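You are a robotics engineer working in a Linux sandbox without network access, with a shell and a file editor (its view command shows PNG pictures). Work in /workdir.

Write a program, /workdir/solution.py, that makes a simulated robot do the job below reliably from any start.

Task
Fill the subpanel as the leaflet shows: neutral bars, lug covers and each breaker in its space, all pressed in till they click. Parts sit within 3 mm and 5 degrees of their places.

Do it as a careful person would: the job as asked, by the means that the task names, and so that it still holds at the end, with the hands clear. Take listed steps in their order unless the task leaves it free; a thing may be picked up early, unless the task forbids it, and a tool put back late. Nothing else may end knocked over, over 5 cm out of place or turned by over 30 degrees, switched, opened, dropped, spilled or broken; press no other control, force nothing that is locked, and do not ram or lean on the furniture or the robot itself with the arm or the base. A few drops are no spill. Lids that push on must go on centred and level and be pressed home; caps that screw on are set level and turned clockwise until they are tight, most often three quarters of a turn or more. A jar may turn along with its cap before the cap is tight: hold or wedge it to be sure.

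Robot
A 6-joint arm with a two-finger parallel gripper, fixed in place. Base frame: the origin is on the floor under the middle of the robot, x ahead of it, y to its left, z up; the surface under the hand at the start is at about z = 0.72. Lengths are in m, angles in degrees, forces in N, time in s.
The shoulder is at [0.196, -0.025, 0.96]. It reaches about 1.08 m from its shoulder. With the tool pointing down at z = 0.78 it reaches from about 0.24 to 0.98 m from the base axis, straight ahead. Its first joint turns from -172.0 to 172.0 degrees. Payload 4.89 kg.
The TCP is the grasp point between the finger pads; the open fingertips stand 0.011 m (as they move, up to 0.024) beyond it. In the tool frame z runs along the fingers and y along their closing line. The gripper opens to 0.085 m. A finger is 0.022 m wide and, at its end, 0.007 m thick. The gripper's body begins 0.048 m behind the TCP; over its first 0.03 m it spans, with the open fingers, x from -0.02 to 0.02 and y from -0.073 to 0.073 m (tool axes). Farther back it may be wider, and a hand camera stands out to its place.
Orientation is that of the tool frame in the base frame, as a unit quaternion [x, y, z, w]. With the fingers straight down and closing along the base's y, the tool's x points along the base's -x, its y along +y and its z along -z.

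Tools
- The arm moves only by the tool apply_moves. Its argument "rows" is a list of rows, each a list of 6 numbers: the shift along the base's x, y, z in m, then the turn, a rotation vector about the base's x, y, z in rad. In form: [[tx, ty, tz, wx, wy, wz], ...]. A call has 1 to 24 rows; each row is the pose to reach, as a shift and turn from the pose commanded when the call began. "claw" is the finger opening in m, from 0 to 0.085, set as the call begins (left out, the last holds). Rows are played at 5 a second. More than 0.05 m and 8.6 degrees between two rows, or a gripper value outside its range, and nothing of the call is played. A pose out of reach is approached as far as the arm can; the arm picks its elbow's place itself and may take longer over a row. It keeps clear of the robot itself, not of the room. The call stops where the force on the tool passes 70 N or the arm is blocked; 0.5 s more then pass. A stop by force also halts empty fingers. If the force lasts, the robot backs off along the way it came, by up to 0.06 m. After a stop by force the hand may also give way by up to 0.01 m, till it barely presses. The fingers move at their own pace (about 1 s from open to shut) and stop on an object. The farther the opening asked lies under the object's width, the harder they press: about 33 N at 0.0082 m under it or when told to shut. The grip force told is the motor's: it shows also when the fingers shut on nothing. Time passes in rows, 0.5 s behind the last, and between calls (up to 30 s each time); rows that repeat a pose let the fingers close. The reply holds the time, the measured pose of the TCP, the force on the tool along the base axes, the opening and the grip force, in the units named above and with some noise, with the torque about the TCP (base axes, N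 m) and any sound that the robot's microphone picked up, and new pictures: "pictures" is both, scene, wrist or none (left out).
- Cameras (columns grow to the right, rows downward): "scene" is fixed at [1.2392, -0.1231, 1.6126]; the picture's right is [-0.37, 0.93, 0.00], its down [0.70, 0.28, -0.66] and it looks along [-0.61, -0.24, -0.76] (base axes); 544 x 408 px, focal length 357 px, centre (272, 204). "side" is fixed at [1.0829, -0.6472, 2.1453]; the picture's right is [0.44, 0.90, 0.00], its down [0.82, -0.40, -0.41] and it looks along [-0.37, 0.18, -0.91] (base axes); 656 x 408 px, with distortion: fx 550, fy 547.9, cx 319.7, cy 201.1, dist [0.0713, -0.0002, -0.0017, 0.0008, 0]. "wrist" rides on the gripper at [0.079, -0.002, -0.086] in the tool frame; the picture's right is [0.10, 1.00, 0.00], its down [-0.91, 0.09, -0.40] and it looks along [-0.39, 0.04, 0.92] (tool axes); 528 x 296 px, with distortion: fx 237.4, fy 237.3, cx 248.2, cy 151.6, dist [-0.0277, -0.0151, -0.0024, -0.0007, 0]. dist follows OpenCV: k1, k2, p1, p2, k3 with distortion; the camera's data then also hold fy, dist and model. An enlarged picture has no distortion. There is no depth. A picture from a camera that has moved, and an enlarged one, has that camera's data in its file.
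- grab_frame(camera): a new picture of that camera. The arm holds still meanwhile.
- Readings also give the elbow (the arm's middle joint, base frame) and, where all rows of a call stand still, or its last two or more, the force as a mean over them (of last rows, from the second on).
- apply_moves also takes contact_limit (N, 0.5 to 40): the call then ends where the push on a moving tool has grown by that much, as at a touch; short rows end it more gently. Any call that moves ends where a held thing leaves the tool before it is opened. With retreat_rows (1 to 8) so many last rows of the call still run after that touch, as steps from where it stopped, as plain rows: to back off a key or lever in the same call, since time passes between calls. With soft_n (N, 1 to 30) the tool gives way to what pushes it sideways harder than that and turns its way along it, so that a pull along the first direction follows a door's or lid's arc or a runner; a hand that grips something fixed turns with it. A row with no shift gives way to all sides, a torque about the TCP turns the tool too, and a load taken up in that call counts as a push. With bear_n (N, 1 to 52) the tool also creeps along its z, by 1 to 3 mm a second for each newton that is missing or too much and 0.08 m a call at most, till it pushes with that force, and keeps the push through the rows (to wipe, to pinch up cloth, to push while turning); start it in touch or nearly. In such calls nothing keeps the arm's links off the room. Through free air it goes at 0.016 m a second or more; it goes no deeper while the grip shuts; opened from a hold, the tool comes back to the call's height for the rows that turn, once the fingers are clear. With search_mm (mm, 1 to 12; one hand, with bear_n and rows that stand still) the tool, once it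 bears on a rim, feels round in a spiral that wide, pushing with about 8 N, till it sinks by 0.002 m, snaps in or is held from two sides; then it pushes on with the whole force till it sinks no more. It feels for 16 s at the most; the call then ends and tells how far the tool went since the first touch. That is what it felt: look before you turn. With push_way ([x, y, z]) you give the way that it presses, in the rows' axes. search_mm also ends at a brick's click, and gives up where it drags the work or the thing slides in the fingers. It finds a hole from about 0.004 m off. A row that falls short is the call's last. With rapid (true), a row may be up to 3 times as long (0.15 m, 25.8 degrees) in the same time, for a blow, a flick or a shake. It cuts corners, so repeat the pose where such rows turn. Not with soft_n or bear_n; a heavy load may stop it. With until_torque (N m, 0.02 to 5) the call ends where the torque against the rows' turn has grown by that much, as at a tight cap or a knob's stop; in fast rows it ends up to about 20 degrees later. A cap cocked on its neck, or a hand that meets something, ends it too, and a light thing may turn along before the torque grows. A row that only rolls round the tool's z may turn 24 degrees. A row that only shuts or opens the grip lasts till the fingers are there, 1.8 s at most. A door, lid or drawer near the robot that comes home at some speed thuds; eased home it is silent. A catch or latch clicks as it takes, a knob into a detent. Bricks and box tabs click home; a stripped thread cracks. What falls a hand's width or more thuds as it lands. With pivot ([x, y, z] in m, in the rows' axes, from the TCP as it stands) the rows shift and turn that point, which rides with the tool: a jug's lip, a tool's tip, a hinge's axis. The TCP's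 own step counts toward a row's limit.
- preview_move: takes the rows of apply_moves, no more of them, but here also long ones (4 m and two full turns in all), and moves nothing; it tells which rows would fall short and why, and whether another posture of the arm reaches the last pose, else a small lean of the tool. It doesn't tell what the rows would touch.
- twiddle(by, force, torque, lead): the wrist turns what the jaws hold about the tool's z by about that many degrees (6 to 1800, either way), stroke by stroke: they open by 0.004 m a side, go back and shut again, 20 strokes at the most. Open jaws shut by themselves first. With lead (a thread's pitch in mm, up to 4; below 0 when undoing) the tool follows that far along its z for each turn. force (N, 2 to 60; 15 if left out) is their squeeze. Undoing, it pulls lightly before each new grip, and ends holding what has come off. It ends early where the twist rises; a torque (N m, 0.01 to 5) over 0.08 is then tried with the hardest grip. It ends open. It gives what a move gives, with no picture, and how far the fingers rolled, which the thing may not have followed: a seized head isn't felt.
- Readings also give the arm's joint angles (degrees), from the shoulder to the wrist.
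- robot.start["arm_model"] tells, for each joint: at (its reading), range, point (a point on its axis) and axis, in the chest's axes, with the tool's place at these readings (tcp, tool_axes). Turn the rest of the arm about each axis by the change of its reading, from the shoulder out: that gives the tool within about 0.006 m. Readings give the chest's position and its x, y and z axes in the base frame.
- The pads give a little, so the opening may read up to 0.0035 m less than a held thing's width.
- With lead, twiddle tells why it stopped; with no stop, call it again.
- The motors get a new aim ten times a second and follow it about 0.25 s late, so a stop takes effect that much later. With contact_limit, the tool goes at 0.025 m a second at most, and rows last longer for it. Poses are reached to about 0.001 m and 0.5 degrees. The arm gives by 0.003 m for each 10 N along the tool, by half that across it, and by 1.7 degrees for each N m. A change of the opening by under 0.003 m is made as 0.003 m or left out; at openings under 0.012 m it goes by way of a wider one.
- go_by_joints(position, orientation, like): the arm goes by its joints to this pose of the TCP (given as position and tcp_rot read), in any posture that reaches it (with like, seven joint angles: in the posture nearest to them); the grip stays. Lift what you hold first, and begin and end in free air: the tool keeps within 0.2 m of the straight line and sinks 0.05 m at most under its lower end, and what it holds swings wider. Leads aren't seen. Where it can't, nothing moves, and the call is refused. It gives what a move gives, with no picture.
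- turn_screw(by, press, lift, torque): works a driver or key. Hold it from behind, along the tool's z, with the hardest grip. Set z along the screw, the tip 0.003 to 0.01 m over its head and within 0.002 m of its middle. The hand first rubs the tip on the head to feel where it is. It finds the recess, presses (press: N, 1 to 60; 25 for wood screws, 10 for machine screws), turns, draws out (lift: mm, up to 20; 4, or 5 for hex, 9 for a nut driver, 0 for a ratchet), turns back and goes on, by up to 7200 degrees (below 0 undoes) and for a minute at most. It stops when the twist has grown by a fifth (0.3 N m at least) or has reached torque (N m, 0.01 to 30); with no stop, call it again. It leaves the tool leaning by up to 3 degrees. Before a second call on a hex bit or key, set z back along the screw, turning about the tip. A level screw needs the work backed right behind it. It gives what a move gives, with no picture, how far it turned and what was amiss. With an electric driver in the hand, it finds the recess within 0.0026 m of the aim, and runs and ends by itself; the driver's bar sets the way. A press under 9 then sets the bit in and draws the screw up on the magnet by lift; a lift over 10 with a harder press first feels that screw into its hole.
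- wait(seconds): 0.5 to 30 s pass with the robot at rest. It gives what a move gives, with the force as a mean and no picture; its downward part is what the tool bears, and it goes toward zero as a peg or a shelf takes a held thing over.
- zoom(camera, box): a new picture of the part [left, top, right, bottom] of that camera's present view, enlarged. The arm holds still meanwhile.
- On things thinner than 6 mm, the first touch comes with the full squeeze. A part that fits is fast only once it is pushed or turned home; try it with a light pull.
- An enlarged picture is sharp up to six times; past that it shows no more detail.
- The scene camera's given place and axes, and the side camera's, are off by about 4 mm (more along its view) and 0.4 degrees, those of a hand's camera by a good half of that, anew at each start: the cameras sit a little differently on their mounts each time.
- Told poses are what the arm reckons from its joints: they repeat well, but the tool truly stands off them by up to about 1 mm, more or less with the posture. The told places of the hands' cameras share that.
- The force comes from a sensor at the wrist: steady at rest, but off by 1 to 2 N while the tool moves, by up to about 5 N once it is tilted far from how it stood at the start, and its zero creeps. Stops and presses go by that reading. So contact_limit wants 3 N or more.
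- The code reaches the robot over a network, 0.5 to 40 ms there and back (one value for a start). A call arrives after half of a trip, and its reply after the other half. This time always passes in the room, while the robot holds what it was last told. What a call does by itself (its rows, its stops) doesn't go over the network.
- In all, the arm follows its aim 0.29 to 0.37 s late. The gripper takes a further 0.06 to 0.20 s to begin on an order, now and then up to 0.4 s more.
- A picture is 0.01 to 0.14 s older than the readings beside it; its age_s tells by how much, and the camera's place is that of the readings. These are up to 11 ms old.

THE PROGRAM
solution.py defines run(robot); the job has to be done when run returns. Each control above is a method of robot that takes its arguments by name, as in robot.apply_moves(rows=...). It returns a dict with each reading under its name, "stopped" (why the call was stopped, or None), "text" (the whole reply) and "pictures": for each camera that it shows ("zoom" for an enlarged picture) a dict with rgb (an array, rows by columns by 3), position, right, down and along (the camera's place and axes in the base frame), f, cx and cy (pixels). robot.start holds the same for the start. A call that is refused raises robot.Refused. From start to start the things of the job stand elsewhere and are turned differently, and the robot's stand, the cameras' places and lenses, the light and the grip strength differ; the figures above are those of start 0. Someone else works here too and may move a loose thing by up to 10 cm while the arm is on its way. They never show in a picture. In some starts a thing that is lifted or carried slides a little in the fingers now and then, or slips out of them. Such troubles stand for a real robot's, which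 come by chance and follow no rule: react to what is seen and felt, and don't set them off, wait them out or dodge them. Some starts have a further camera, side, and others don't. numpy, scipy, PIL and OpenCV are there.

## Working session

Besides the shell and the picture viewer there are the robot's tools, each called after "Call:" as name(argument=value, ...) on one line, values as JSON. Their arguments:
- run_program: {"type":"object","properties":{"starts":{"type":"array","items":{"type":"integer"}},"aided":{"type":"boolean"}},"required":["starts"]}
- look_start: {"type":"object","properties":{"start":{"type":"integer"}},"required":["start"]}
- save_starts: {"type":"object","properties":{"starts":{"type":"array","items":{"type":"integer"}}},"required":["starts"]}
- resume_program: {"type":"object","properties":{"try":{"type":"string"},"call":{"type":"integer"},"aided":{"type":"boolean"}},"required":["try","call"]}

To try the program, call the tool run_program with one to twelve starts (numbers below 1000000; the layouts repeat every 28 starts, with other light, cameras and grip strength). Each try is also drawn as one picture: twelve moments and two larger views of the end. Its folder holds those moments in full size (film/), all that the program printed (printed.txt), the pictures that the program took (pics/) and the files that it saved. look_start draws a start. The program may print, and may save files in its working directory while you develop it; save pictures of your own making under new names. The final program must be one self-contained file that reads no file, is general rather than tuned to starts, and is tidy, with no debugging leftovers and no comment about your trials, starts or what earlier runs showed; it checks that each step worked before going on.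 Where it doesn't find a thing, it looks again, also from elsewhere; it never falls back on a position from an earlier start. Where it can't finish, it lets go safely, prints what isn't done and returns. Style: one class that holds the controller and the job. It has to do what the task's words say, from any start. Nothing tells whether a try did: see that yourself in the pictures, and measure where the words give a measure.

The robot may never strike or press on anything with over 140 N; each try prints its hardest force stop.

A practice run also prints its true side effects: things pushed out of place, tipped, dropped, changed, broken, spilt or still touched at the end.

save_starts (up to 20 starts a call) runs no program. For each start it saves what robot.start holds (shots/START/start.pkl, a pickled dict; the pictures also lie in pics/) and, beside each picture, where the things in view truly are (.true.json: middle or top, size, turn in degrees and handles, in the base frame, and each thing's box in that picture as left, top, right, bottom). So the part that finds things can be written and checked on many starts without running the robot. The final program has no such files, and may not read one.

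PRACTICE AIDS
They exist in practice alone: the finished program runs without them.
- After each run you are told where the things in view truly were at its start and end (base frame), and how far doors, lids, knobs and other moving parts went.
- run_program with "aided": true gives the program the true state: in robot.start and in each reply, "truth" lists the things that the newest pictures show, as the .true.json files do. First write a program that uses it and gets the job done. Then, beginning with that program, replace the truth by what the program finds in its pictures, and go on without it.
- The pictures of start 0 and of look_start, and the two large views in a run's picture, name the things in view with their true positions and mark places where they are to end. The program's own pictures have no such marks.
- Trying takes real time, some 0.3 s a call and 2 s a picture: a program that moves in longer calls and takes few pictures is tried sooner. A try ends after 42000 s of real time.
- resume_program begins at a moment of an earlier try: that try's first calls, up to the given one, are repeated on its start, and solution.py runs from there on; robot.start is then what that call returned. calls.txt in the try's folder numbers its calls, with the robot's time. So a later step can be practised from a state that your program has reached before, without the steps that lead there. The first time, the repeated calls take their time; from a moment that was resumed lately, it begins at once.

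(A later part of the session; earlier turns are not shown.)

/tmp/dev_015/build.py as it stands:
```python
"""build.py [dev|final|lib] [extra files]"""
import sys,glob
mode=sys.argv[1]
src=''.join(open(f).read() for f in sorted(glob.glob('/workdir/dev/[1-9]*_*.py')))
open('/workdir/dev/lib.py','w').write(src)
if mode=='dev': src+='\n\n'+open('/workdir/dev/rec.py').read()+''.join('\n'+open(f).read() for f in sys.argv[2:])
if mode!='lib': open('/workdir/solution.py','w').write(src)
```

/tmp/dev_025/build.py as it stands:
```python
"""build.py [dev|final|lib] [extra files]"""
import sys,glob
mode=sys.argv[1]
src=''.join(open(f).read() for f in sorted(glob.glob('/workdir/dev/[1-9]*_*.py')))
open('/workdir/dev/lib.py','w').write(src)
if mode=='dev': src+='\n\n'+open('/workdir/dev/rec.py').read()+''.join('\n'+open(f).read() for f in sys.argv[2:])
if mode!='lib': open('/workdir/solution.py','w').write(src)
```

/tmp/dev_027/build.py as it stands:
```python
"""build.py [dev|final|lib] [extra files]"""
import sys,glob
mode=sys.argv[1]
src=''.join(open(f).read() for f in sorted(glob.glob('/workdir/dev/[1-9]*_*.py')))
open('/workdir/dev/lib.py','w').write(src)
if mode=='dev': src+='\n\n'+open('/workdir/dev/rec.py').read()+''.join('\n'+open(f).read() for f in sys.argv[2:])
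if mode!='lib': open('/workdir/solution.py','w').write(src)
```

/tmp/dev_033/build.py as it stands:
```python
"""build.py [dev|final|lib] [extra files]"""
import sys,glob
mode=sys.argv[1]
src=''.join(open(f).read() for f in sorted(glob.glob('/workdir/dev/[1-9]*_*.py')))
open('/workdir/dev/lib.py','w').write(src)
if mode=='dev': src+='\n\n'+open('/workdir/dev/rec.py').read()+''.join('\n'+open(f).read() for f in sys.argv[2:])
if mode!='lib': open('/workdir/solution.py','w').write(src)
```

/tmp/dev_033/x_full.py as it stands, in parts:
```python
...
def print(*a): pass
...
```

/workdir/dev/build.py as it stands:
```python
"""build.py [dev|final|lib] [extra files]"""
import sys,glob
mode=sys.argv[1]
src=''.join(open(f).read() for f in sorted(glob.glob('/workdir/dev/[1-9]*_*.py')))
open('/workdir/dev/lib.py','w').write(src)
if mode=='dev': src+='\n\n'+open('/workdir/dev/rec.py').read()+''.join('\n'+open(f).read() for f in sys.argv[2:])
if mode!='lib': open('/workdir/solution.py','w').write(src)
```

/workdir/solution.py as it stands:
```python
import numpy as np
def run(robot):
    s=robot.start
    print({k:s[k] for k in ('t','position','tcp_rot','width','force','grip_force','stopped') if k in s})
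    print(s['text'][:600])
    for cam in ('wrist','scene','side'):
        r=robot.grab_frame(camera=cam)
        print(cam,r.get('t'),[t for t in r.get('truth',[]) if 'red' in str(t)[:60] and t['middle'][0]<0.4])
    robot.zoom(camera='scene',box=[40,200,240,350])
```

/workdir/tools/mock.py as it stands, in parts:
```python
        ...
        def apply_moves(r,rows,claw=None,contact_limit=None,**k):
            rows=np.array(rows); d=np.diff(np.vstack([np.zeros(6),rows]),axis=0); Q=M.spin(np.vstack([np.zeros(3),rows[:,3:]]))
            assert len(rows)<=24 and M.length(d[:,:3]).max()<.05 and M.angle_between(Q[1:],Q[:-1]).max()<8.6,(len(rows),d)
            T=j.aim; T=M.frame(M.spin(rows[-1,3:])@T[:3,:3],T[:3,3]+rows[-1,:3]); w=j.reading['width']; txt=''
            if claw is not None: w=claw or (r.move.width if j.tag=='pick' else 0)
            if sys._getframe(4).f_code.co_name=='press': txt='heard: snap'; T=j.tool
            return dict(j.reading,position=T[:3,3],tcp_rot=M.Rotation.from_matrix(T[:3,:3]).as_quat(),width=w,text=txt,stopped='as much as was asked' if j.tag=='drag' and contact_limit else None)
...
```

```bash
cd /workdir && cp /tmp/solution_035.py solution.py && cat dev/7_job.py
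```

```text
# ---------------------------------------------------------------- the job

ROOMY = 20 * MM  # a gap that leaves no doubt
ARM_DOUBT = 4 * MM  # by which the arm may be thicker than its model
STROKE = 3.5 * MM  # by which a part is dragged between two looks
MOST_TRIES = 45  # steps for one seat
PATIENCE = 7200  # seconds after which no further step is begun


class Job:
    """The controller and the job. A step that does not work raises RuntimeError and is tried anew."""

    def __init__(self, robot):
        self.robot, self.reading = robot, robot.start
        self.arm, self.aim, self.least_gap = make_arm(robot.start), self.tool, MM
        self.cameras = {name: make_view(picture) for name, picture in robot.start["pictures"].items()}
        self.mounts = {name: np.eye(4) for name in self.cameras}
        self.bracket = inverse(self.tool) @ self.cameras["wrist"].pose
        self.panel, self.scale, self.shapes, self.grips = None, 0.97, {}, {}
        self.leaflet, self.grey, self.palette = None, None, None
        self.seats, self.parts, self.held, self.caught = [], [], None, False
        self.astray = None  # a place in the panel's frame where things are not as they were seen
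        self.misses = []  # the tool's poses at which it failed to get hold of a part
        self.drags = []  # the places from which a part was to be dragged
        self.mirages = []  # the places at which a part was seen and the fingers shut on nothing

    # ---- state

    @property
    def tool(self):
        return frame(Rotation.from_quat(self.reading["tcp_rot"]).as_matrix(), self.reading["position"])

    @property
    def force(self):
        return np.array(self.reading.get("mean force") or self.reading["force"])

    def shape(self, kind):
        if (kind, self.scale) not in self.shapes:
            self.shapes[kind, self.scale] = make_shape(kind, self.scale)
        return self.shapes[kind, self.scale]

    def hand(self, opening=None, closing=None):
        opening = min(self.reading["width"], OPEN) if opening is None else opening
        return hand_boxes(self.bracket[:3, 3], opening, closing)

    def furniture(self):
        floor = -BOARD_THICKNESS * self.scale * MM
        ground = np.vstack([[[*TABLE, (floor - 0.05, floor)]], BOARD * self.scale * MM])
        sheet, doubt = (self.panel @ LEAFLET, 15 * MM) if self.leaflet is None else (self.leaflet, 0)
        return [(self.panel, ground), (sheet @ inverse(LEAFLET), LEAFLET_STAND),
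                (sheet, SHEET.boxes[:1] + [-doubt, doubt])]

    def things(self):
        """The parts that lie loose and those that are in their seats."""
        return [part for part in self.parts if part is not self.held] + [seat for seat in self.seats if seat.filled]

    def bodies(self, but=None):
        return (self.furniture() + [(self.panel, self.shape("panel").boxes)]
                + [(thing.pose, thing.shape.boxes) for thing in self.things() if thing is not but])

    def no_go(self, but=None):
        """What the arm keeps clear of on its ways: the bodies, and the layer in which a part may have been moved."""
        return make_solids(self.bodies(but) + [(self.panel, np.array([[*TABLE, (0, CRUISE - 0.02)]]))])

    # ---- moving

    def command(self, rows, **options):
        """Plays rows; raises if they ended early for any other reason than a touch that was asked for."""
        rows = np.asarray(rows, float)
        self.reading = self.robot.apply_moves(rows=rows.tolist(), **options)
        text, stopped = self.reading["text"], self.reading["stopped"] or ""
        self.listen(text)
        touched, short = "as much as was asked" in stopped, "out of reach" in text
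        if touched:
            way = unit(rows[-1, :3])
            self.aim = shift(way * (way @ motion(self.aim, self.tool)[:3])) @ self.aim
        elif stopped or short or "bear_n" in options:
            self.aim = self.tool
        else:
            self.aim = nudged(self.aim, rows[-1], self.aim[:3, 3])
        if "leant on something" in text:
            raise RuntimeError("the arm touched something")
        if short or (stopped and not touched):
            raise RuntimeError(stopped or "a pose was out of reach")
        return touched

    def listen(self, text):
        """Notes the sounds of the catches; a pop near a filled seat may mean that its part has come loose."""
        for sound in re.findall(r"snap|click|pop", " ".join(re.findall(r"heard.*", text))):
            self.caught = sound != "pop"
            for seat in self.seats:
                seat.clicked &= self.caught or length(motion(self.tool, seat.pose)[:2]) > 0.04

    def follow(self, poses, **options):
        """Goes through poses, which lie a row apart at the most; tells whether a touch ended the way."""
        for first in range(0, len(poses), 21):
            rows = motion(self.aim, poses[first:first + 21])
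            if self.command(np.vstack([rows, rows[-1]]), **options):
                return True
            self.aim = nudged(self.aim, 0.3 * motion(self.aim, self.tool), self.aim[:3, 3])
        return False

    def slide(self, goal, stride=0.015, **options):
        return self.follow(between(self.aim, goal, stride), **options)

    def obstructed(self, goal):
        """Goes straight to a pose and tells whether something is in the way; a single jolt does not count."""
        return all(self.slide(goal, contact_limit=6) for _ in range(2))

    def set_claw(self, opening):
        self.command(np.zeros((3, 6)), claw=float(np.clip(opening, 0, OPEN)))

    def arm_room(self, poses, solids):
        """For each tool pose, the arm's play and its gap to the solids; below zero where it cannot go."""
        _, play, balls, radii = posture(self.arm, poses)
        gaps, near = play.copy(), play > -0.05
        gaps[near] = ball_gaps(balls[near], radii, solids) - ARM_DOUBT
        return np.column_stack([play, gaps])

    def arm_costs(self, poses, solids):
        """For each tool pose, how awkward the arm's posture is."""
        room, angles = self.arm_room(poses, solids), posture(self.arm, poses)[0]
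        strain = np.square((angles[:, 2:] - [80, 105, 88, 0]) / [65, 75, 55, 200]).sum(1)
        cramp = 15 * np.maximum(1 - room.min(1) / ROOMY, 0) ** 2 + 2 * np.maximum(8 - room[:, 1] / MM, 0)
        return np.where((room > [MM, self.least_gap]).all(1), strain + cramp, np.inf)

    def load(self):
        """The hand and what it holds, as bodies in the tool frame."""
        return [(np.eye(4), self.hand())] + ([(self.held.grip, self.held.shape.boxes)] if self.held else [])

    def detours(self, start, goal, solids):
        """Lists of poses by way of which the hand may get from one pose to another, the lowest first."""
        ends = np.stack([start, goal])
        places, rolls = apply(inverse(self.panel), ends[:, :3, 3]), posture(self.arm, ends)[0][:, 5]
        yield []
        for pull, rise, bow in itertools.product((0, 0.07, 0.15), (0, 0.02, 0.04, 0.07, 0.1, 0.14, 0.2),
                                                 (None, 0.0, 0.06, -0.06)):
            height = ends[:, 2, 3].max() + rise
            keys = [shift((height - pose[2, 3]) * Z) @ pose for pose in ends]
            if bow is not None:
                ahead = apply(self.panel, [[x, bow, height - self.panel[2, 3]] for x in places[:, 0]])
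                pans = posture(self.arm, frame(DOWN, ahead))[0][:, 0]
                keys[1:1] = frame(turn(Z, pans - np.clip(rolls, -150, 150)) @ DOWN, ahead)
            pulls = pull + np.arange(0, 0.13, 0.01)
            choices = [shift(np.outer(pulls, unit((self.arm.origin - key[:3, 3]) * [1, 1, 0]))) @ key for key in keys]
            yield [poses[self.arm_room(poses, solids).clip(max=[0, ROOMY]).sum(1).argmax()] for poses in choices]

    def route(self, start, goal, load, solids):
        """A way from one pose to another that keeps clear of everything, the more so far from its ends, or None."""
        ends = np.stack([start, goal])
        (play, arm_gaps), tight = self.arm_room(ends, solids).T, None
        gaps = np.stack([arm_gaps.clip(min=[-1, 0]), load_gaps(ends, load, solids)])
        for keys in self.detours(start, goal, solids):
            path = np.concatenate([glide(self.arm, a, b) for a, b in zip([start] + keys, keys + [goal])])
            from_ends = length(path[:, None, :3, 3] - ends[:, :3, 3]) + MM * angle_between(path[:, None], ends)
            wanted = (gaps[:, None] + 0.15 * np.maximum(from_ends - 0.05, 0) - 3 * MM).min(2)
            room = self.arm_room(path, solids)
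            if room[:, 0].min() > min(play[0], -9 * MM) - MM and (room[:, 1] > wanted[0].clip(max=0)).all():
                found = np.stack([room[:, 1], load_gaps(path, load, solids)])
                if (found >= wanted.clip(max=0.85 * ROOMY)).all():
                    return path
                if tight is None and (found >= wanted.clip(max=0.4 * ROOMY)).all():
                    tight = path
        return tight

    def travel(self, goal, stops=()):
        """Goes to a pose, by way of those stops that the arm can take in."""
        load, solids = self.load(), self.no_go()
        stops = [stop for stop in stops
                 if min(self.arm_room(stop[None], solids).min(), load_gaps(stop[None], load, solids)[0]) > ROOMY / 2]
        for first in range(len(stops) + 1):
            keys = [self.tool, *stops[first:], goal]
            legs = [self.route(a, b, load, solids) for a, b in zip(keys, keys[1:])]
            if all(leg is not None for leg in legs):
                path = np.concatenate(legs)
                return self.follow(np.concatenate([path[:-2][:1], path[:-2][1::2], path[-2:]]))
        raise RuntimeError("there is no clear way")

    # ---- looking

    def zoom(self, camera, box):
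        picture = self.robot.zoom(camera=camera, box=[int(round(edge)) for edge in box])["pictures"]["zoom"]
        view = make_view(picture, camera)
        view.pose = view.pose @ self.mounts[camera]
        view.blinds = [(self.tool, self.hand()[:-2] + [-MM, MM])]
        if camera != "wrist":
            _, _, balls, radii = posture(self.arm, self.tool[None])
            view.blinds.append((np.eye(4), balls[0, :, :, None] + radii[:, None, None] * [-1, 1]))
        return view

    def pictures(self, camera, points, grain=None):
        """Enlarged pictures that cover the points: one, or as many as give pixels of about that size."""
        whole = self.cameras[camera]
        if camera == "wrist":
            whole.pose = self.tool @ self.bracket
        pixels = np.clip(project(whole, points), 0, whole.extent)
        low, high = pixels.min(0), pixels.max(0)
        counts = np.ones(2, int)
        if grain is not None:
            tile = whole.extent * grain * pixels_per_metre(whole, points.mean(0))
            counts = np.maximum(np.ceil((high - low) / tile - 0.2).astype(int), 1)
        size = whole.extent * np.clip(((high - low) / whole.extent / (0.95 * counts + 0.05)).max(), 1 / 6, 1)
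        starts = [np.linspace(first, last, count) if count > 1 else [(first + last) / 2]
                  for first, last, count in zip(low, high - size, counts)]
        starts = np.clip(list(itertools.product(*starts)), 0, whole.extent - size)
        return [self.zoom(camera, np.r_[start, start + size]) for start in starts]

    def face(self, target, way, distance, headings=()):
        """Brings the hand's camera to look at a point from about that way and distance.

        headings are directions, to one of which the camera's side of the hand should turn.
        """
        side = unit(np.cross(way, X + 0.1 * Y))
        aside = np.array([(0, 0)] + list(itertools.product((7, 14, 22, 32), range(0, 360, 45))))
        ways = spin(np.radians(aside[:, :1]) * (turn(way, aside[:, 1]) @ side)) @ way
        sight = unit(self.bracket[:3, 2] + 0.7 * Z)
        rolls = turn(sight, np.arange(0, 360, 15.0))
        turns = np.stack([swing(DOWN @ sight, -each) @ DOWN @ rolls for each in ways])
        ranges = np.array([1, 0.85, 0.7, 1.2, 1.5])[:, None, None]
        eyes = target + distance * ranges[..., None] * ways[:, None]
        poses = frame(turns, eyes - turns @ self.bracket[:3, 3])
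        costs = (aside[:, :1] + 40 * abs(np.log(ranges)) + 20 * (1 + poses[..., 2, 2])).ravel()
        poses = poses.reshape(-1, 4, 4)
        angles, play, _, _ = posture(self.arm, poses)
        costs += 0.04 * abs(angles[:, 5] - posture(self.arm, self.tool[None])[0][0, 5])
        if len(headings):
            costs += 25 * (1 - (poses[:, :3, 0] @ np.transpose(headings)).max(1))
        poses, solids = poses[play > 0][np.argsort(costs[play > 0])], self.no_go()
        for first in range(0, len(poses), 100):
            some = poses[first:first + 100]
            clear = (self.arm_room(some, solids).min(1) > ROOMY) & (load_gaps(some, self.load(), solids) > 0.028)
            for pose in some[clear][:3]:
                if self.route(self.tool, pose, self.load(), solids) is not None:
                    return self.travel(pose)
        raise RuntimeError("there is no place to look from")

    def look_over(self, middle, half, slope, distance, grain=None):
        """Pictures of a box in the panel's frame, seen from above with that slope."""
        way = self.panel[:3, :3] @ unit(np.r_[slope, 1.0])
        short = self.panel[:3, int(half[1] < half[0])]
        self.face(apply(self.panel, middle), way, distance, () if half[0] == half[1] else (short, -short))
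        return self.pictures("wrist", apply(self.panel, middle + corners(np.outer(half, [-1, 1]))), grain)

    # ---- finding the panel

    def sight_panel(self):
        """Finds the panel roughly with the fixed cameras, or else with all and the hand raised; tells if it did."""
        shape, names = self.shape("panel"), [name for name in self.cameras if name != "wrist"]
        for _ in range(3):
            found = []
            for name in names:
                view = self.zoom(name, np.r_[0, 0, self.cameras[name].extent])
                eye, ahead = view.pose[:3, 3], view.pose[:3, 2]
                _, pose = find_panel(view, shape, eye + ahead * (BOARD_HEIGHT - eye[2]) / ahead[2], 0.4)
                view, = self.pictures(name, apply(pose, 1.25 * corners(shape.bounds)))
                found.append(find_panel(view, shape, pose[:3, 3], 0.08))
            merit, self.panel = max(found, key=lambda match: match[0])
            if merit > 0.08:
                return True
            names = list(self.cameras)
            with contextlib.suppress(RuntimeError):
                self.slide(shift(0.08 * Z) @ self.tool)
        return False

    def measure_panel(self):
        """Fits the panel's pose and size, and the hand camera's error, to views from all sides."""
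        views, sights = [], []
        for x, slope, distance, heading in ((0, (0, 0.1), 0.36, Y), (-0.1, (0.35, 0), 0.23, X),
                                            (0.1, (-0.2, 0), 0.3, X), (0, (0, -0.25), 0.28, -Y),
                                            (0.1, (-0.35, 0), 0.23, -X), (-0.1, (0.2, 0), 0.3, -X)):
            shape, axes = self.shape("panel"), self.panel[:3, :3]
            self.face(apply(self.panel, x * X), axes @ unit(np.r_[slope, 1.0]), distance, [axes @ heading])
            if not views:
                view, = self.pictures("wrist", apply(self.panel, 1.15 * corners(shape.bounds)))
                (_, self.panel), self.scale = max(
                    ((find_panel(view, make_shape("panel", scale), self.panel[:3, 3], 0.08), scale)
                     for scale in (0.88, 0.92, 0.96, 1.0, 1.04)), key=lambda match: match[0][0])
            shape, pose = self.shape("panel"), self.panel
            stop = self.pictures("wrist", apply(pose, corners(shape.bounds)), 0.8 * MM)
            for blur in (8 * MM, 4 * MM, 2 * MM):
                pose = climb(edge_merit(shape, pose, stop, blur, most=400), pose, pose[:3, 3],
                             blur * np.array([1.2, 1.2, 2, 0, 0, 3]), 6)
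            sights.append((stop[0].pose[:3, 3], refine(shape, pose, stop, (3, 2, 2, 1, 1))))
            views += stop
        rays = np.vstack([np.column_stack([np.eye(3), eye - pose[:3, 3]]) for eye, pose in sights])
        *place, growth = np.linalg.lstsq(rays, np.hstack([eye for eye, _ in sights]), rcond=None)[0]
        along = unit(sum(pose[:3, 0] for _, pose in sights) * [1, 1, 0])
        pose, scale, mount = adjust(frame(swing(X, along), place), self.scale * growth, views,
                                    np.repeat((5, 4, 3, 2, 1), 4), self.mounts["wrist"])
        if edge_support(make_shape("panel", scale), pose, views)[0] < 0.4:
            raise RuntimeError("the panel does not fit its pictures")
        self.panel, self.scale = pose, scale
        self.panel, self.scale, self.mounts["wrist"] = adjust(pose, scale, views, (2, 2, 1.5, 1, 1, 1), mount,
                                                              self.feel_panel())
        shape = self.shape("panel")
        floor = shape.skin[(shape.paints == "steel") & (shape.skin[:, 2] < 5 * MM) & (shape.normals[:, 2] > 0)]
        self.grey = median_tint(views, apply(self.panel, floor), self.bodies())

    def feel_panel(self):
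        """The height of the panel, from a light touch on the floor of its row of spaces."""
        depth = PAN_TOP * self.scale * MM + fingertip(0)
        touch = self.panel @ frame(turn(Z, -90) @ DOWN, [0, -12 * MM, depth])
        self.set_claw(0)
        self.travel(shift(0.09 * Z) @ touch)
        self.slide(shift(10 * MM * Z) @ touch, contact_limit=5)
        if not self.slide(shift(-10 * MM * Z) @ touch, MM, contact_limit=3.5):
            raise RuntimeError("the panel is not where it was seen")
        height = self.tool[2, 3] - depth
        self.slide(shift(0.1 * Z) @ touch)
        self.set_claw(OPEN)
        return height
```

```bash
cd /workdir && cat dev/8_job.py
```

```text
    # ---- reading the leaflet and finding the parts

    def measure_leaflet(self):
        """Fits the pose of the leaflet, over whose upper edge the arm has to reach."""
        sheet, views = self.panel @ LEAFLET, []
        for x in (-0.08, 0.08):
            self.face(apply(sheet, [x, 0.16, 0]), unit(sheet[:3, 2] + 0.6 * Z + 2 * x * sheet[:3, 0]), 0.33,
                      (self.panel[:3, 1], -self.panel[:3, 1]))
            views += self.pictures("wrist", apply(sheet, corners(SHEET.bounds + [-0.02, 0.02])), MM)
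        sheet = refine(SHEET, draw_in(SHEET, sheet, views, [], (8, 4, 2), LEVEL), views, (2, 1.5, 1.5), [], LEVEL)
        if edge_support(SHEET, sheet, views)[0] < 0.3:
            raise RuntimeError("the leaflet does not fit its pictures")
        self.leaflet = sheet

    def read_leaflet(self):
        """Reads which part goes where from the leaflet's drawing of the full panel."""
        sheet, headings = self.leaflet, (self.panel[:3, 1], -self.panel[:3, 1])
        grid = plane_grid(sheet, np.arange(80, 220, 0.25) * MM, np.arange(12, 116, 0.25) * MM)
        for rise, distance in ((1.2, 0.24), (0.6, 0.28), (2.0, 0.2)):
            self.face(grid.mean((0, 1)), unit(sheet[:3, 2] + rise * Z), distance, headings)
            view, = self.pictures("wrist", grid.reshape(-1, 3))
            picture = sample(view.log, project(view, grid))
            if (drawing := find_drawing(picture)) and (breakers := read_breakers(picture, *drawing)):
                seats = [("bar", place) for place in HOLDERS] + [("cover", place) for place in LUGS] + breakers
                self.seats = [Record(shape=self.shape(kind), pose=self.panel @ shift(np.array(place) * self.scale * MM),
                                     filled=False, clicked=False, tries=0) for kind, place in seats]
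                self.grips = {kind: make_grips(self.shape(kind), self.bracket[:3, 3]) for kind in dict(seats)}
                return
        raise RuntimeError("the leaflet could not be read")

    def kinds(self):
        return [self.shape(kind) for kind in self.grips]

    def missing(self, parts=None):
        """The shapes of whose size there are more empty seats than known parts."""
        def count(things, shape):
            return sum(np.allclose(thing.shape.bounds, shape.bounds) for thing in things)

        parts, empty = self.parts if parts is None else parts, [seat for seat in self.seats if not seat.filled]
        return [shape for shape in self.kinds() if count(parts, shape) < count(empty, shape)]

    def forget(self, part):
        self.parts = [other for other in self.parts if other is not part]

    def place_of(self, thing):
        """The middle of a thing in the panel's frame."""
        return apply(inverse(self.panel) @ thing.pose, thing.shape.centre)

    def look_from(self, slopes, middle, half, distance, grain=None):
        """Pictures of a box from several sides, with the edges of the panel and its parts marked as known."""
        views = [view for slope in slopes for view in self.look_over(np.array(middle), half, slope, distance, grain)]
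        fixed = [Record(shape=self.shape("panel"), pose=self.panel)] + [seat for seat in self.seats if seat.filled]
        for view, thing in itertools.product(views, fixed):
            strike_edges(view.fresh, view, thing, self.furniture()[1:])
        return views

    def check_part(self, part, views):
        """Measures a part anew in pictures, or forgets it if they do not show it."""
        views = views_of(views, apply(part.pose, part.shape.centre))
        if views:
            found = settle(alike(part.shape, self.kinds()), part.pose, views, self.palette, self.bodies(part))
            vars(part).update(vars(found))
            if not found.sure or sum(length(place - self.place_of(part)) < 8 * MM for place in self.mirages) > 1:
                self.forget(part)

    def inspect(self, part):
        """Looks at a part closely from three sides."""
        axes = (inverse(self.panel) @ part.pose)[:3, :3]
        along = unit(axes[:2, 2 if abs(axes[2, 2]) < 0.7 else 0])
        across = along[::-1] * [-1, 1] * np.sign(along[0])
        half = length(part.shape.bounds[:, 1] - part.shape.centre) + 5 * MM
        self.check_part(part, self.look_from((0.6 * along, 0.45 * across, -0.6 * along), self.place_of(part),
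                                             (half, half, 0), 0.21))

    def take_stock(self, views, region, barred):
        """Brings what is known of the loose parts in a region up to date; doubtful ones have to be found anew."""
        doubtful = []
        for part in self.parts:
            if part is not self.held and lies_over(self.place_of(part), region):
                self.check_part(part, views)
                if not part.plain:
                    self.forget(part)
                    doubtful.append(part)
        if shapes := self.missing([part for part in self.parts if part.plain]):
            bodies = self.bodies()
            rough = guesses(shapes, views, self.palette, self.panel, region, self.things(), bodies, barred)
            found = find_parts(rough + doubtful, shapes, views, self.palette, bodies)
            wanted = [shape.kind for shape in self.missing([part for part in self.parts + found if part.plain])]
            found = [part for part in found if part.plain or part.shape.kind in wanted]
            self.parts = self.parts + found
            for part in found:
                if not part.plain or part.pose[2, 2] < 0.999 or part.pose[2, 3] > self.panel[2, 3] + 5 * MM:
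                    self.inspect(part)

    def survey(self):
        """Looks for the parts all over the table, round the panel."""
        self.parts, barred = [], [(self.panel, self.shape("panel").bounds[None])]
        for side in (1, -1):
            slopes = (0, 0), (-0.35 * side, 0.15), (0.15 * side, 0.4)
            views = [view for y in (-0.07, 0.19)
                     for view in self.look_from(slopes, (side * 0.4, y, 0.01), (0.2, 0.15, 0), 0.38, 0.7 * MM)]
            xs = side * np.arange(0.25, 0.41, 0.02)
            grounds = dict(board=plane_grid(self.panel, xs, np.arange(-0.14, 0.15, 0.02)),
                           table=plane_grid(self.panel, 1.3 * xs, np.arange(0.2, 0.33, 0.02), -0.01))
            self.palette = make_palette(self.grey, **{name: median_tint(views, grid.reshape(-1, 3), self.bodies())
                                                      for name, grid in grounds.items()})
            self.take_stock(views, (sorted((side * 0.2, side * 0.59)), (-0.21, 0.33)), barred)
        if self.missing():
            views = [view for x in (-0.11, 0.11) for view in self.look_from(
                ((-0.3, -0.1), (0.3, -0.1)), (x, -0.165, 0.01), (0.15, 0.06, 0), 0.28, 0.7 * MM)]
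            self.take_stock(views, ((-0.24, 0.24), (-0.21, -0.12)), barred)

    def search(self, place, half):
        """Looks anew at what lies round a place in the panel's frame."""
        views = self.look_from(((-0.35, 0), (0, 0.3), (0.35, 0), (0, -0.15)), (*place[:2], 0.01), (half, half, 0),
                               0.2 + half, 0.7 * MM)
        region = np.clip(place[:2, None] + np.array([-1, 1]) * (half - 0.02), TABLE[:, :1], TABLE[:, 1:])
        self.take_stock(views, region, [])

    def search_everywhere(self):
        self.survey()
        for x, y in itertools.product((-0.12, 0.12, 0.34, -0.34, 0.5, -0.5), (-0.07, 0.1)):
            if self.missing():
                self.search(np.array([x, y]), 0.16)

    # ---- planning

    def way_out(self, tool, shape, pose, holding=True):
        """Poses from a grip on a part up along the pads, till hand and load are clear of all parts."""
        way, heights = unit(Z - tool[2, 1] * tool[:3, 1]), apply(pose, corners(shape.bounds))[:, 2]
        lowest = min(apply(tool, all_corners(self.hand(0.04)))[:, 2].min(), heights.min() if holding else np.inf)
        rise = max(self.panel[2, 3] + CRUISE, heights.max() + 12 * MM) - lowest
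        return shift(np.outer(np.linspace(0, rise / way[2], 9), way)) @ tool

    def opening_at(self, take, pose, solids, margin):
        """The opening with which the hand gets at a part at that pose and away from it, or None."""
        shape = take.part.shape
        way, own = self.way_out(pose @ take.hold, shape, pose), make_solids([(pose, shape.boxes)])
        if (box_gaps(way[:1], self.hand(take.width), solids, margin).min() < margin
                or self.arm_room(way[::2], solids).min() < min(margin, MM)):
            return None
        lifted = box_gaps(way @ inverse(take.hold), shape.boxes, solids, 0)
        if lifted[1:].min() < lifted[0] - 1.5 * MM:
            return None
        for opening in np.minimum(take.width + np.array([20, 12, 6]) * MM, OPEN):
            if (box_gaps(way, self.hand(opening, take.width), solids, margin).min() >= margin
                    and box_gaps(way[1:], self.hand(opening), own, MM).min() >= min(margin, MM)):
                return opening
        return None

    def reaching_costs(self, tools, solids):
        """What it costs to reach for a part so: more each time that it has failed."""
        misses = sum((angle_between(tools, miss) < 10) & (length(motion(miss, tools)[:, :3]) < 0.02)
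                     for miss in self.misses)
        return self.arm_costs(tools, solids) + np.where(misses < 3, 2 * misses ** 2, np.inf)

    def takes(self, part, pose, costs, solids, margin, most=np.inf):
        """The ways to take a part that lies at a pose, the cheapest first and one of each family."""
        grips, done = self.grips[part.shape.kind], set()
        tools = pose @ grips.holds
        costs = costs + np.where(abs(tools[:, 2, 1]) < 0.72, lean_cost(-tools[:, 2, 2], 80), np.inf)
        usable = np.flatnonzero(costs < most)
        if len(usable):
            costs[usable] += self.reaching_costs(tools[usable], solids)
        for index in np.argsort(costs)[:np.sum(costs < most)]:
            if grips.families[index] not in done:
                take = Record(part=part, hold=grips.holds[index], width=grips.widths[index],
                              resting=grips.resting[index])
                take.opening = self.opening_at(take, pose, solids, margin)
                if take.opening:
                    done.add(grips.families[index])
                    yield take

    def easiest(self, take, goals, solids, margin, most=np.inf, prices=0):
        """Those of the goals at which the part can be put down when held so, the easiest first."""
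        costs = self.arm_costs(goals @ take.hold, solids)
        return (goals[index] for index in np.argsort(costs + prices)
                if costs[index] < most and self.opening_at(take, goals[index], solids, margin))

    def table_goals(self, part, up, shunned=None):
        """Poses for a part on the bare table with that way up, and their prices.

        A spot is cheap if it is roomy, near the part, and far from the table's edges and from the shunned place.
        """
        cell, floor = 5 * MM, -BOARD_THICKNESS * self.scale * MM
        xs, ys = (np.arange(low + 0.025, high - 0.025, cell) for low, high in TABLE)
        free = height_map(self.bodies(part), self.panel, xs, ys) < floor + MM
        room = cv2.distanceTransform(np.pad(np.uint8(free), 1), cv2.DIST_L2, 5)[1:-1, 1:-1].ravel() * cell
        points, goals, prices = plane_grid(self.panel, xs, ys, floor).reshape(-1, 3), [], []
        costs = np.where(room > 0.04, 3 * length(points - part.pose[:3, 3]) - 40 * np.minimum(room, 0.08), np.inf)
        inland = np.minimum.outer(*(abs(axis[:, None] - ends).min(1) for axis, ends in zip((ys, xs), TABLE[::-1])))
        costs += 30 * np.maximum(0.15 - inland.ravel(), 0)
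        if shunned is not None:
            costs += 50 * np.maximum(0.3 - length(points - apply(self.panel, shunned)), 0)
        while len(goals) < 10 and np.isfinite(costs).any():
            goals.append(resting_poses(part.shape, up, points[costs.argmin()]))
            prices.append(np.full(len(goals[-1]), costs.min()))
            costs[length(points - points[costs.argmin()]) < 0.06] = np.inf
        return np.concatenate(goals), np.concatenate(prices)

    def seating_costs(self, seat, solids):
        """For each grip, what it costs to put a part into a seat with it."""
        grips = self.grips[seat.shape.kind]
        costs, usable = grips.seating.copy(), np.isfinite(grips.seating)
        costs[usable] += np.min([self.arm_costs(goal @ grips.holds[usable], solids) for goal in seat_poses(seat)], 0)
        return costs

    def can_carry(self, take, goal):
        shape = take.part.shape
        start, end = (self.way_out(pose @ take.hold, shape, pose)[-1] for pose in (take.part.pose, goal))
        load = [(np.eye(4), self.hand(take.width)), (inverse(take.hold), shape.boxes)]
        return self.route(start, end, load, self.no_go(take.part)) is not None

    def to_seat(self, part, seat, margin):
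        """A move that takes a part straight into its seat, or None."""
        solids = make_solids(self.bodies(part))
        for take in self.takes(part, part.pose, self.seating_costs(seat, solids), solids, margin):
            for room in (5 * MM, 0.8 * MM):
                for goal in self.easiest(take, seat_poses(seat), solids, room):
                    if self.can_carry(take, goal):
                        return lambda: self.pick(take) and self.insert(goal, seat)
        return None

    def seat_for(self, part):
        return min((seat for seat in self.seats if seat.shape is part.shape), key=lambda seat: seat.filled)

    def leads_on(self, part, pose):
        """Whether a part could go on toward its seat from another pose."""
        before, part.pose = part.pose, pose
        try:
            return self.onward(part, self.seat_for(part), 2.5 * MM, None) is not None
        finally:
            part.pose = before

    def to_table(self, part, turns, margin, shunned):
        """A move that sets a part down where it needs that many more turns and can be taken for them, or None."""
        grips, needed = self.grips[part.shape.kind], turns_needed(part.shape.kind)
        solids, gain = make_solids(self.bodies(part)), shunned is not None or turns < turns_left(part)
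        sequels = (self.seating_costs(self.seat_for(part), solids),
                   grips.resting[:, needed < turns].min(1, initial=np.inf))
        ups = np.flatnonzero(needed == turns)
        for take in self.takes(part, part.pose, grips.resting[:, ups].min(1), solids, margin):
            up = ups[take.resting[ups].argmin()]
            goals, prices = self.table_goals(part, up, shunned)
            goals = list(itertools.islice(self.easiest(take, goals, solids, 1.5 * MM, 3, prices), 40))
            for sequel in sequels:
                most = 6 + np.min(sequel + lean_cost(-grips.holds[:, :3, 2] @ UPS[up], 80),
                                  where=grips.floors[:, up] > 2.5 * MM, initial=np.inf)
                good = (goal for goal in goals if next(self.takes(part, goal, sequel, solids, 2.5 * MM, most), None))
                for goal in itertools.islice(good, 4):
                    if self.can_carry(take, goal) and (gain or self.leads_on(part, goal)):
                        return lambda: self.pick(take) and self.set_down(goal)
        return None

    def touches(self, part, opening, solids):
        """The ways to set a fingertip well within a part's top, the cheapest first: those that cannot tip it."""
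        shape, up = part.shape, UPS[way_up(part.pose)]
        spots, (holds, costs) = shape.skin[shape.normals @ up > 0.9], fingertip_holds(opening)
        spots = spots[spots @ up > np.max(spots @ up) - 2 * MM]
        for aside in UPS[UPS @ up == 0]:
            spots = spots[inside(spots + 3.5 * MM * aside - 2.5 * MM * up, shape.boxes) | (shape.kind not in POLES)]
        tops = apply(part.pose, spots)
        tipping = np.clip(8 * MM - footing(part, self.bodies(part), 3 * MM, tops), 0, 20 * MM)
        tools = (shift(tops)[:, None] @ holds).reshape(-1, 4, 4)
        costs = np.add.outer(150 * length(tops - tops.mean(0)) + 800 * tipping, costs).ravel()
        costs += self.reaching_costs(tools, solids)
        order, hand = np.argsort(costs)[:np.isfinite(costs).sum()], self.hand(opening)
        for some in np.array_split(order, 1 + len(order) // 200):
            clear = box_gaps(shift(2 * MM * Z) @ tools[some], hand, make_solids([(part.pose, shape.boxes)]), MM) > 0
            for index in some[clear & (box_gaps(tools[some], hand, solids, 3 * MM) >= 3 * MM)]:
                yield Record(cost=costs[index], tool=tools[index], opening=opening, spot=spots[index // len(holds)])

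    def to_open_ground(self, part):
        """A move that drags a low part by a fingertip to where it can be gripped, or None."""
        shape, up, solids = part.shape, UPS[way_up(part.pose)], make_solids(self.bodies(part))
        resting = self.grips[shape.kind].resting.min(1)

        def can_grip(pose):
            return any(self.takes(part, pose, resting, solids, 2.5 * MM, resting.min() + 16))

        stuck = sum(length(place - self.place_of(part)) < 8 * MM for place in self.drags) > 2
        if (stuck and self.least_gap > MM) or np.ptp(corners(shape.bounds) @ up) > 0.055 or can_grip(part.pose):
            return None
        touches = sorted((touch for opening in (OPEN, AJAR)  # shut fingertips would slide on the part
                          for touch in itertools.islice(self.touches(part, opening, solids), 40)),
                         key=lambda touch: touch.cost)
        for distance, heading in itertools.product((0.04, 0.07, 0.11, 0.16), range(0, 360, 15)):
            way = distance * turn(Z, heading) @ X
            steps = shift(np.outer(np.linspace(0, 1, 9), way))
            gaps, end = box_gaps(shift(2 * MM * Z) @ steps @ part.pose, shape.boxes, solids, 0), steps[-1] @ part.pose
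            on_table = lies_over(apply(inverse(self.panel) @ end, shape.centre), TABLE + [0.055, -0.055])
            if gaps.min() > gaps[0] - MM and on_table and can_grip(end):
                for touch in touches:
                    sinking = shift(np.outer(np.linspace(0, -0.012, 9), Z)) @ steps @ touch.tool
                    path = np.vstack([steps @ touch.tool, self.way_out(touch.tool, shape, part.pose, holding=False)])
                    if (np.isfinite(self.arm_costs(np.vstack([path, sinking]), solids)).all()
                            and box_gaps(path, self.hand(touch.opening), solids, 3 * MM).min() >= 3 * MM):
                        return lambda: self.drag(part, touch, way)
        return None

    def onward(self, part, seat, margin, shunned):
        """A move that takes a part into the seat or nearer to upright, or None."""
        move = self.to_seat(part, seat, margin) if part.shape is seat.shape else None
        for turns in range(turns_left(part)):
            move = move or self.to_table(part, turns, margin, shunned)
        return move

    def best_move(self, parts, seat, shunned=None):
        """The best move with one of the parts: onward, or else to a better place; or None."""
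        choices = list(itertools.product((2.5 * MM, MM), parts))
        moves = itertools.chain(
            (self.onward(part, seat, margin, shunned) for margin, part in choices),
            (self.to_table(part, turns_left(part), margin, shunned) for margin, part in choices),
            map(self.to_open_ground, parts),
            (self.to_table(part, turns, margin, shunned) for margin, part in choices
             for turns in range(turns_left(part) + 1, 3)))
        return next(filter(None, moves), None)

    def obstacle(self, part, seat):
        """The neighbour that keeps a part from being moved, or None."""
        parts = self.parts
        try:
            for other in sorted(parts, key=lambda other: length(self.place_of(other) - self.place_of(part)))[1:7]:
                self.forget(other)
                if self.best_move([part], seat):
                    return other
            return None
        finally:
            self.parts = parts

    def next_move(self, seat):
        """The move to make for a seat: with a part that has fallen into the panel, one that fits, or its obstacle."""
        def effort(part):
            return turns_left(part) + length(self.place_of(part) - self.place_of(seat))

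        strays = [part for part in self.parts if lies_over(self.place_of(part), self.shape("panel").bounds)]
        fitting = sorted((part for part in self.parts if part.shape is seat.shape), key=effort)
        for self.least_gap in (8 * MM, MM):
            move = self.best_move(strays, seat, np.zeros(3)) or self.best_move(fitting, seat)
            for part in fitting:
                if not move and (other := self.obstacle(part, seat)):
                    move = self.best_move([other], seat, self.place_of(part))
            if move:
                return move
        return None
```

```bash
cd /workdir && cat tools/slips.py; grep -n -E "^(TABLE|CRUISE)" solution.py; timeout 200 python3 tools/slips.py 2>&1 | tail -70 | cut -c1-150
```

```text
import sys,re,glob
for run in sys.argv[1:]:
    run=run.rstrip('/').split('/')[-1]
    T={int(l.split()[0]):float(l.split()[1]) for l in open(f'/workdir/runs/{run}/calls.txt') if l[0].isdigit()}; out=[]; n=0
    for l in open(f'/workdir/runs/{run}/log.txt'):
        m=re.match(r'\[\d+s c(\d+)',l)
        if not m: continue
        c=int(m[1])
        if 'PICK' in l: pick=re.search(r'PICK (\w+) up (\d)',l).groups(); n+=1; k=0; lean=re.search(r'lean (\d+)',l); lean=lean and lean[1]
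        if 'fit measure_grip' in l:
            k+=1; v=[float(x) for x in re.search(r'\((.*)\|',l)[1].split()]
            if max(map(abs,v))>3: out.append('slide%d:%s%s c%d'%(k,pick[0][:2],v,c))
        if '!' in l and 'left the tool' in l: out.append('SLIP%d:%s^%sL%s r%s'%(k,pick[0][:2],pick[1],lean,re.search(r'row (\d+)',l)[1]))
    print(run,n,'picks',' '.join(out))
926:TABLE = np.array([[-600, 600], [-208, 368]]) * MM
1080:CRUISE = 78 * MM  # over the board: higher than the loose parts
```

```bash
cd /workdir && sed -n '/def set_down/,/def insert/p' dev/9_job.py | head -40; sed -n '/def recover/,$p' dev/9_job.py
```

```text
    def set_down(self, goal):
        """Puts the held part on the table."""
        part = self.held
        self.carry(goal)
        opening, tool = self.opening_for(goal), self.holding_at(goal)
        if self.obstructed(shift(8 * MM * Z) @ tool):
            self.astray = apply(inverse(self.panel), goal[:3, 3])
            raise RuntimeError("something lies where the part was to be set down")
        self.slide(shift(-6 * MM * Z) @ tool, MM, contact_limit=4)
        self.let_go(opening)
        part.pose = goal

    def put_away(self):
        """Lowers a part, however it is held, onto a free spot of the table."""
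        part, solids, hand = self.held, make_solids(self.bodies()), self.hand(OPEN, 0)
        part.pose = self.tool @ part.grip
        goals, prices = self.table_goals(part, (UPS @ part.grip[2, :3]).argmin(), self.astray)
        tools = np.concatenate([self.holding_at(goals), goals @ frame(goals[0, :3, :3].T @ DOWN)])
        floor = self.panel[2, 3] - BOARD_THICKNESS * self.scale * MM
        tools[:, 2, 3] += floor + 3 * MM - apply(tools, all_corners(hand))[..., 2].min(1)
        costs = np.r_[prices, prices + 20] + self.arm_costs(tools, solids)
        costs[box_gaps(tools, hand, solids) < 2 * MM] = np.inf
        for tool in tools[np.argsort(costs)[:min(np.isfinite(costs).sum(), 60):3]]:
            above = shift(0.15 * Z) @ tool
            if self.route(self.tool, above, self.load(), self.no_go()) is not None:
                self.travel(above)
                self.obstructed(tool)
                self.slide(self.tool)
                self.let_go(self.reading["width"] + 25 * MM)
                return self.look_again(part)
        raise RuntimeError("there is no room to put the part down")

    def sight_seat(self, goal):
        """A goal in the panel, corrected by a picture of the panel around it."""
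        views = self.pictures("wrist", apply(goal, corners([(-0.09, 0.09), (-0.09, 0.09), (0, 0)])), 0.45 * MM)
        others = [(thing.pose, thing.shape.boxes + [-MM, MM]) for thing in self.things()]
        others.append((self.tool @ self.held.grip, self.held.shape.bounds[None] + [-2 * MM, 2 * MM]))
        panel = refine(self.shape("panel"), self.panel, views, (2, 1.5, 1, 1, 0.7, 0.7), others, LEVEL)
        seen = panel @ inverse(self.panel) @ goal
        seen[2, 3] = goal[2, 3]
```

```bash
cd /workdir && python3 tools/slips.py $(ls -d runs/02[2-5]_* runs/034_*) 2>&1 | grep -E "SLIP|slide" | sed -E 's/ slide[0-9]:[a-z]+\[[^]]*\] c[0-9]+/ s/g' | cut -c1-170; sed -n '/def attempt/,$p' dev/9_job.py | head -150; grep -n "    def " dev/9_job.py
```

```text
022_start56 48 picks s SLIP1:bl^2L0 r22 SLIP1:re^2L0 r9 s SLIP1:re^2L0 r12 SLIP1:re^2L0 r5 SLIP1:bl^2L0 r21 SLIP1:bl^2L0 r20 SLIP1:bl^2L0 r17 SLIP0:gr^2L1 r7
022_start57 25 picks s SLIP0:re^2L0 r6
022_start62 37 picks SLIP1:or^2L0 r10 SLIP1:wh^2L0 r22 SLIP1:wh^2L0 r22 SLIP0:bl^2L0 r5 s SLIP2:re^2L15 r2 SLIP0:re^2L0 r10 SLIP0:re^3L15 r1 SLIP1:bl^0L0 r7 s
022_start65 30 picks s SLIP1:bl^0L45 r19 SLIP1:re^2L0 r22 SLIP1:gr^2L0 r22
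022_start77 23 picks SLIP0:re^0L45 r11
023_start72 27 picks SLIP1:ba^2L15 r18 SLIP0:ba^1L15 r7 SLIP1:ba^0L45 r9 s
023_start76 23 picks SLIP1:or^2L0 r14 SLIP1:re^2L0 r4 SLIP0:bl^2L0 r8
023_start78 21 picks SLIP0:re^2L0 r8
023_start80 27 picks s SLIP1:wh^2L0 r6 SLIP1:bl^2L15 r4
024_start30 10 picks SLIP1:ba^1L32 r13 SLIP2:ba^1L15 r2
024_start59 10 picks SLIP1:ba^2L0 r16 SLIP0:ba^3L60 r5 SLIP1:ba^2L30 r6
024_start71 9 picks s s s
025_start59 22 picks SLIP1:wh^2L0 r10 SLIP1:bl^2L0 r20
025_start63 24 picks SLIP0:re^2L0 r8 SLIP0:bl^0L60 r9
025_start71 25 picks SLIP0:co^2L15 r8 s SLIP1:re^0L60 r19 SLIP1:re^0L30 r5
025_start72 34 picks SLIP0:ba^2L0 r7 SLIP1:ba^2L0 r6 SLIP1:wh^2L15 r20 SLIP1:wh^3L46 r12 SLIP1:wh^2L0 r7 SLIP0:re^2L0 r6
025_start79 27 picks SLIP1:re^2L0 r12 SLIP0:re^3L22 r6 s
025_start83 19 picks s s
034_start1041 26 picks SLIP1:or^2L0 r11 SLIP1:re^2L0 r12 SLIP1:re^2L0 r15
034_start1049 23 picks s s s
034_start1056 19 picks SLIP0:bl^2L0 r9
034_start1058 21 picks SLIP1:ba^1L30 r6 s s SLIP1:bl^2L0 r16
034_start1060 25 picks SLIP1:re^2L0 r5 SLIP2:re^2L15 r2
    def attempt(self, step, *arguments):
        """Takes a step and tells whether it worked. If not, lifts the hand and notes if it has lost its part."""
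        try:
            step(*arguments)
            return True
        except (RuntimeError, self.robot.Refused) as error:
            print(f"Trying again: {error}")
        place = apply(inverse(self.panel), self.tool[:3, 3])
        self.lift_clear()
        if self.held and self.reading["width"] < 5 * MM:
            self.forget(self.held)
            self.held, self.astray = None, place
        return False

    def advance(self, seat):
        """Takes the next step toward filling a seat."""
        if self.held:
            self.put_away()
        elif self.astray is not None:
            place, self.astray = self.astray, None
            self.search(place, 0.16)
            if self.missing():
                self.search_everywhere()
        elif seat.filled:
            self.press_home(seat)
        elif move := self.next_move(seat):
            move()
        else:
            seat.tries += MOST_TRIES // 2
            self.search_everywhere()

    def fill_seats(self):
        """Works on the seats in the leaflet's order."""
        for seat in self.seats:
            seat.tries = 0
        while seat := next((seat for seat in self.seats if not seat.clicked and seat.tries < MOST_TRIES), None):
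            if self.reading["t"] > PATIENCE:
                return
            seat.tries += 1
            self.attempt(self.advance, seat)

    def withdraw(self):
        """Lets go of what is still held and takes the hand away from the work."""
        if self.held:
            self.put_away()
        self.face(self.panel[:3, 3], Z, 0.38)

    def work(self):
        """Does the job; gives a list of what is not done."""
        if not self.sight_panel():
            return ["everything: the panel was not found"]
        for step in (self.measure_panel, self.measure_leaflet, self.read_leaflet, self.search_everywhere):
            if not any(self.attempt(step) for _ in range(3)):
                return [f"everything: {step.__name__.replace('_', ' ')} failed"]
        for _ in range(3):
            self.fill_seats()
            if self.attempt(self.check_seats) and all(seat.clicked for seat in self.seats):
                break
        undone = [f"part {number} of the leaflet ({seat.shape.kind}) is not pressed into its place"
                  for number, seat in enumerate(self.seats, 1) if not seat.clicked]
        if not any(self.attempt(self.withdraw) for _ in range(3)):
            undone.append("the hand is not clear")
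        return undone


def run(robot):
    for item in Job(robot).work():
        print(f"Not done: {item}")
4:    def holding_at(self, pose):
8:    def look_again(self, part):
14:    def look_at(self, part, pose, freedom):
19:    def approach(self, part, tool, opening):
37:    def drag(self, part, touch, way):
58:    def pick(self, take):
78:    def measure_grip(self):
89:    def carry(self, goal, stops=()):
94:    def lane_to(self, goal):
109:    def opening_for(self, goal):
118:    def let_go(self, opening):
124:    def set_down(self, goal):
136:    def put_away(self):
156:    def sight_seat(self, goal):
167:    def jolt_allowed(self):
175:    def press(self, home, most, unloaded):
193:    def insert(self, goal, seat):
224:    def press_home(self, seat):
251:    def check_seats(self):
264:    def lift_clear(self):
275:    def attempt(self, step, *arguments):
289:    def advance(self, seat):
306:    def fill_seats(self):
316:    def withdraw(self):
322:    def work(self):
```

```bash
cd /workdir && cat > /tmp/probe.py <<'E'
import numpy as np
from scipy.spatial.transform import Rotation as R
CLAW=None; N=3
def run(robot):
    s=robot.start
    print({k:s[k] for k in ('t','position','tcp_rot','width','force','grip_force','stopped') if k in s})
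    d=np.r_[np.array([0.1709,-0.4997,0.8628])-s['position'],(R.from_quat([0.854,0.281,0.259,-0.353])*R.from_quat(s['tcp_rot']).inv()).as_rotvec()]
    print(d.round(3))
    rows=[(d*min(1,(k+1)/N)).tolist() for k in range(N+3)]
    r=robot.apply_moves(rows=rows,pictures='both',**({} if CLAW is None else dict(claw=s['width']-CLAW)))
    print({k:r[k] for k in ('t','position','width','force','grip_force','stopped')})
    robot.wait(seconds=2)
E
cp /tmp/probe.py solution.py
```

```text
(no output)
```

Call:
resume_program(try="035_start1068", call=600)

```text
start 1068: the program ran to its end; ended at 1165 s after 2 calls; force stops 0; side effects: sp breaker3 on the floor; picture: runs/037_start1068/film.png
truly, at the start (base frame, m): neutral bar middle [0.309, -0.478, 0.737], turned 125.0 degrees; neutral bar middle [0.687, -0.025, 0.74], turned -167.0 degrees; yellow lug cover middle [0.197, -0.567, 0.742], turned -11.0 degrees; yellow lug cover middle [0.612, 0.009, 0.73], turned -130.0 degrees; orange double breaker middle [0.408, -0.536, 0.764], turned -129.0 degrees; red breaker middle [0.327, -0.637, 0.764], turned 51.0 degrees; red breaker middle [0.271, -0.578, 0.743], turned 178.0 degrees; white breaker middle [0.416, -0.739, 0.743], turned -129.0 degrees; blue breaker middle [0.464, -0.641, 0.764], turned -129.0 degrees; blue breaker middle [0.501, -0.595, 0.764], turned 51.0 degrees; red breaker middle [0.798, -0.051, 0.764], turned -129.0 degrees; blue breaker middle [0.799, -0.165, 0.764], turned 133.0 degrees; white breaker middle [0.835, -0.006, 0.764], turned -129.0 degrees; red breaker middle [0.904, -0.093, 0.764], turned -129.0 degrees; blue breaker middle [0.868, -0.139, 0.764], turned -129.0 degrees; green double breaker middle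 [0.715, -0.078, 0.756], turned -39.0 degrees
truly, at the end (base frame, m): neutral bar middle [0.596, -0.446, 0.783], turned -129.0 degrees; neutral bar middle [0.706, -0.309, 0.783], turned -129.0 degrees; yellow lug cover middle [0.428, -0.374, 0.781], turned -39.0 degrees; yellow lug cover middle [0.474, -0.317, 0.781], turned -129.0 degrees; orange double breaker middle [0.488, -0.437, 0.786], turned 51.0 degrees; red breaker middle [0.511, -0.408, 0.786], turned 51.0 degrees; red breaker middle [-0.275, -0.278, 0.008], turned 103.0 degrees; white breaker middle [0.62, -0.273, 0.786], turned 51.0 degrees; blue breaker middle [0.464, -0.641, 0.764], turned -129.0 degrees; blue breaker middle [0.558, -0.35, 0.786], turned 51.0 degrees; red breaker middle [0.527, -0.389, 0.786], turned 51.0 degrees; blue breaker middle [0.573, -0.331, 0.786], turned 51.0 degrees; white breaker middle [0.542, -0.37, 0.786], turned 51.0 degrees; red breaker middle [0.588, -0.312, 0.787], turned 51.0 degrees; blue breaker middle [0.604, -0.293, 0.786], turned 51.0 degrees; green double breaker middle [0.715, -0.078, 0.756], turned -41.0 degrees
{'t': 1161.2, 'position': [0.1881, -0.5133, 0.8635], 'tcp_rot': [0.897, 0.174, 0.148, -0.377], 'width': 0.0741, 'force': [1.5, 0.0, -1.0], 'grip_force': 72.8, 'stopped': None}
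[-0.017  0.014 -0.001 -0.004 -0.302  0.117]
{'t': 1162.4, 'position': [0.1704, -0.4997, 0.8624], 'width': 0.0467, 'force': [2.2, -0.5, 0.5], 'grip_force': 0.7, 'stopped': 'stopped in row 4: the held thing left the tool; the commanded pose is now the measured one'}
```

```bash
cd /workdir && md5sum solution.py /tmp/probe.py /tmp/solution_035.py && ls runs | tail -3; ls runs/037_start1068/film runs/037_start1068/pics
```

```text
964882e9b3260b032e3cb529aa250753  solution.py
964882e9b3260b032e3cb529aa250753  /tmp/probe.py
5833dd7b4d79fa6e9bd45775780e2520  /tmp/solution_035.py
035_start1074
036_start1068
037_start1068
runs/037_start1068/film:
00_0s.png
01_50s.png
02_83s.png
03_156s.png
04_212s.png
05_312s.png
06_388s.png
07_539s.png
08_669s.png
09_917s.png
10_1071s.png
11_1165s.png

runs/037_start1068/pics:
652_scene.json
652_scene.png
652_wrist.json
652_wrist.png
```

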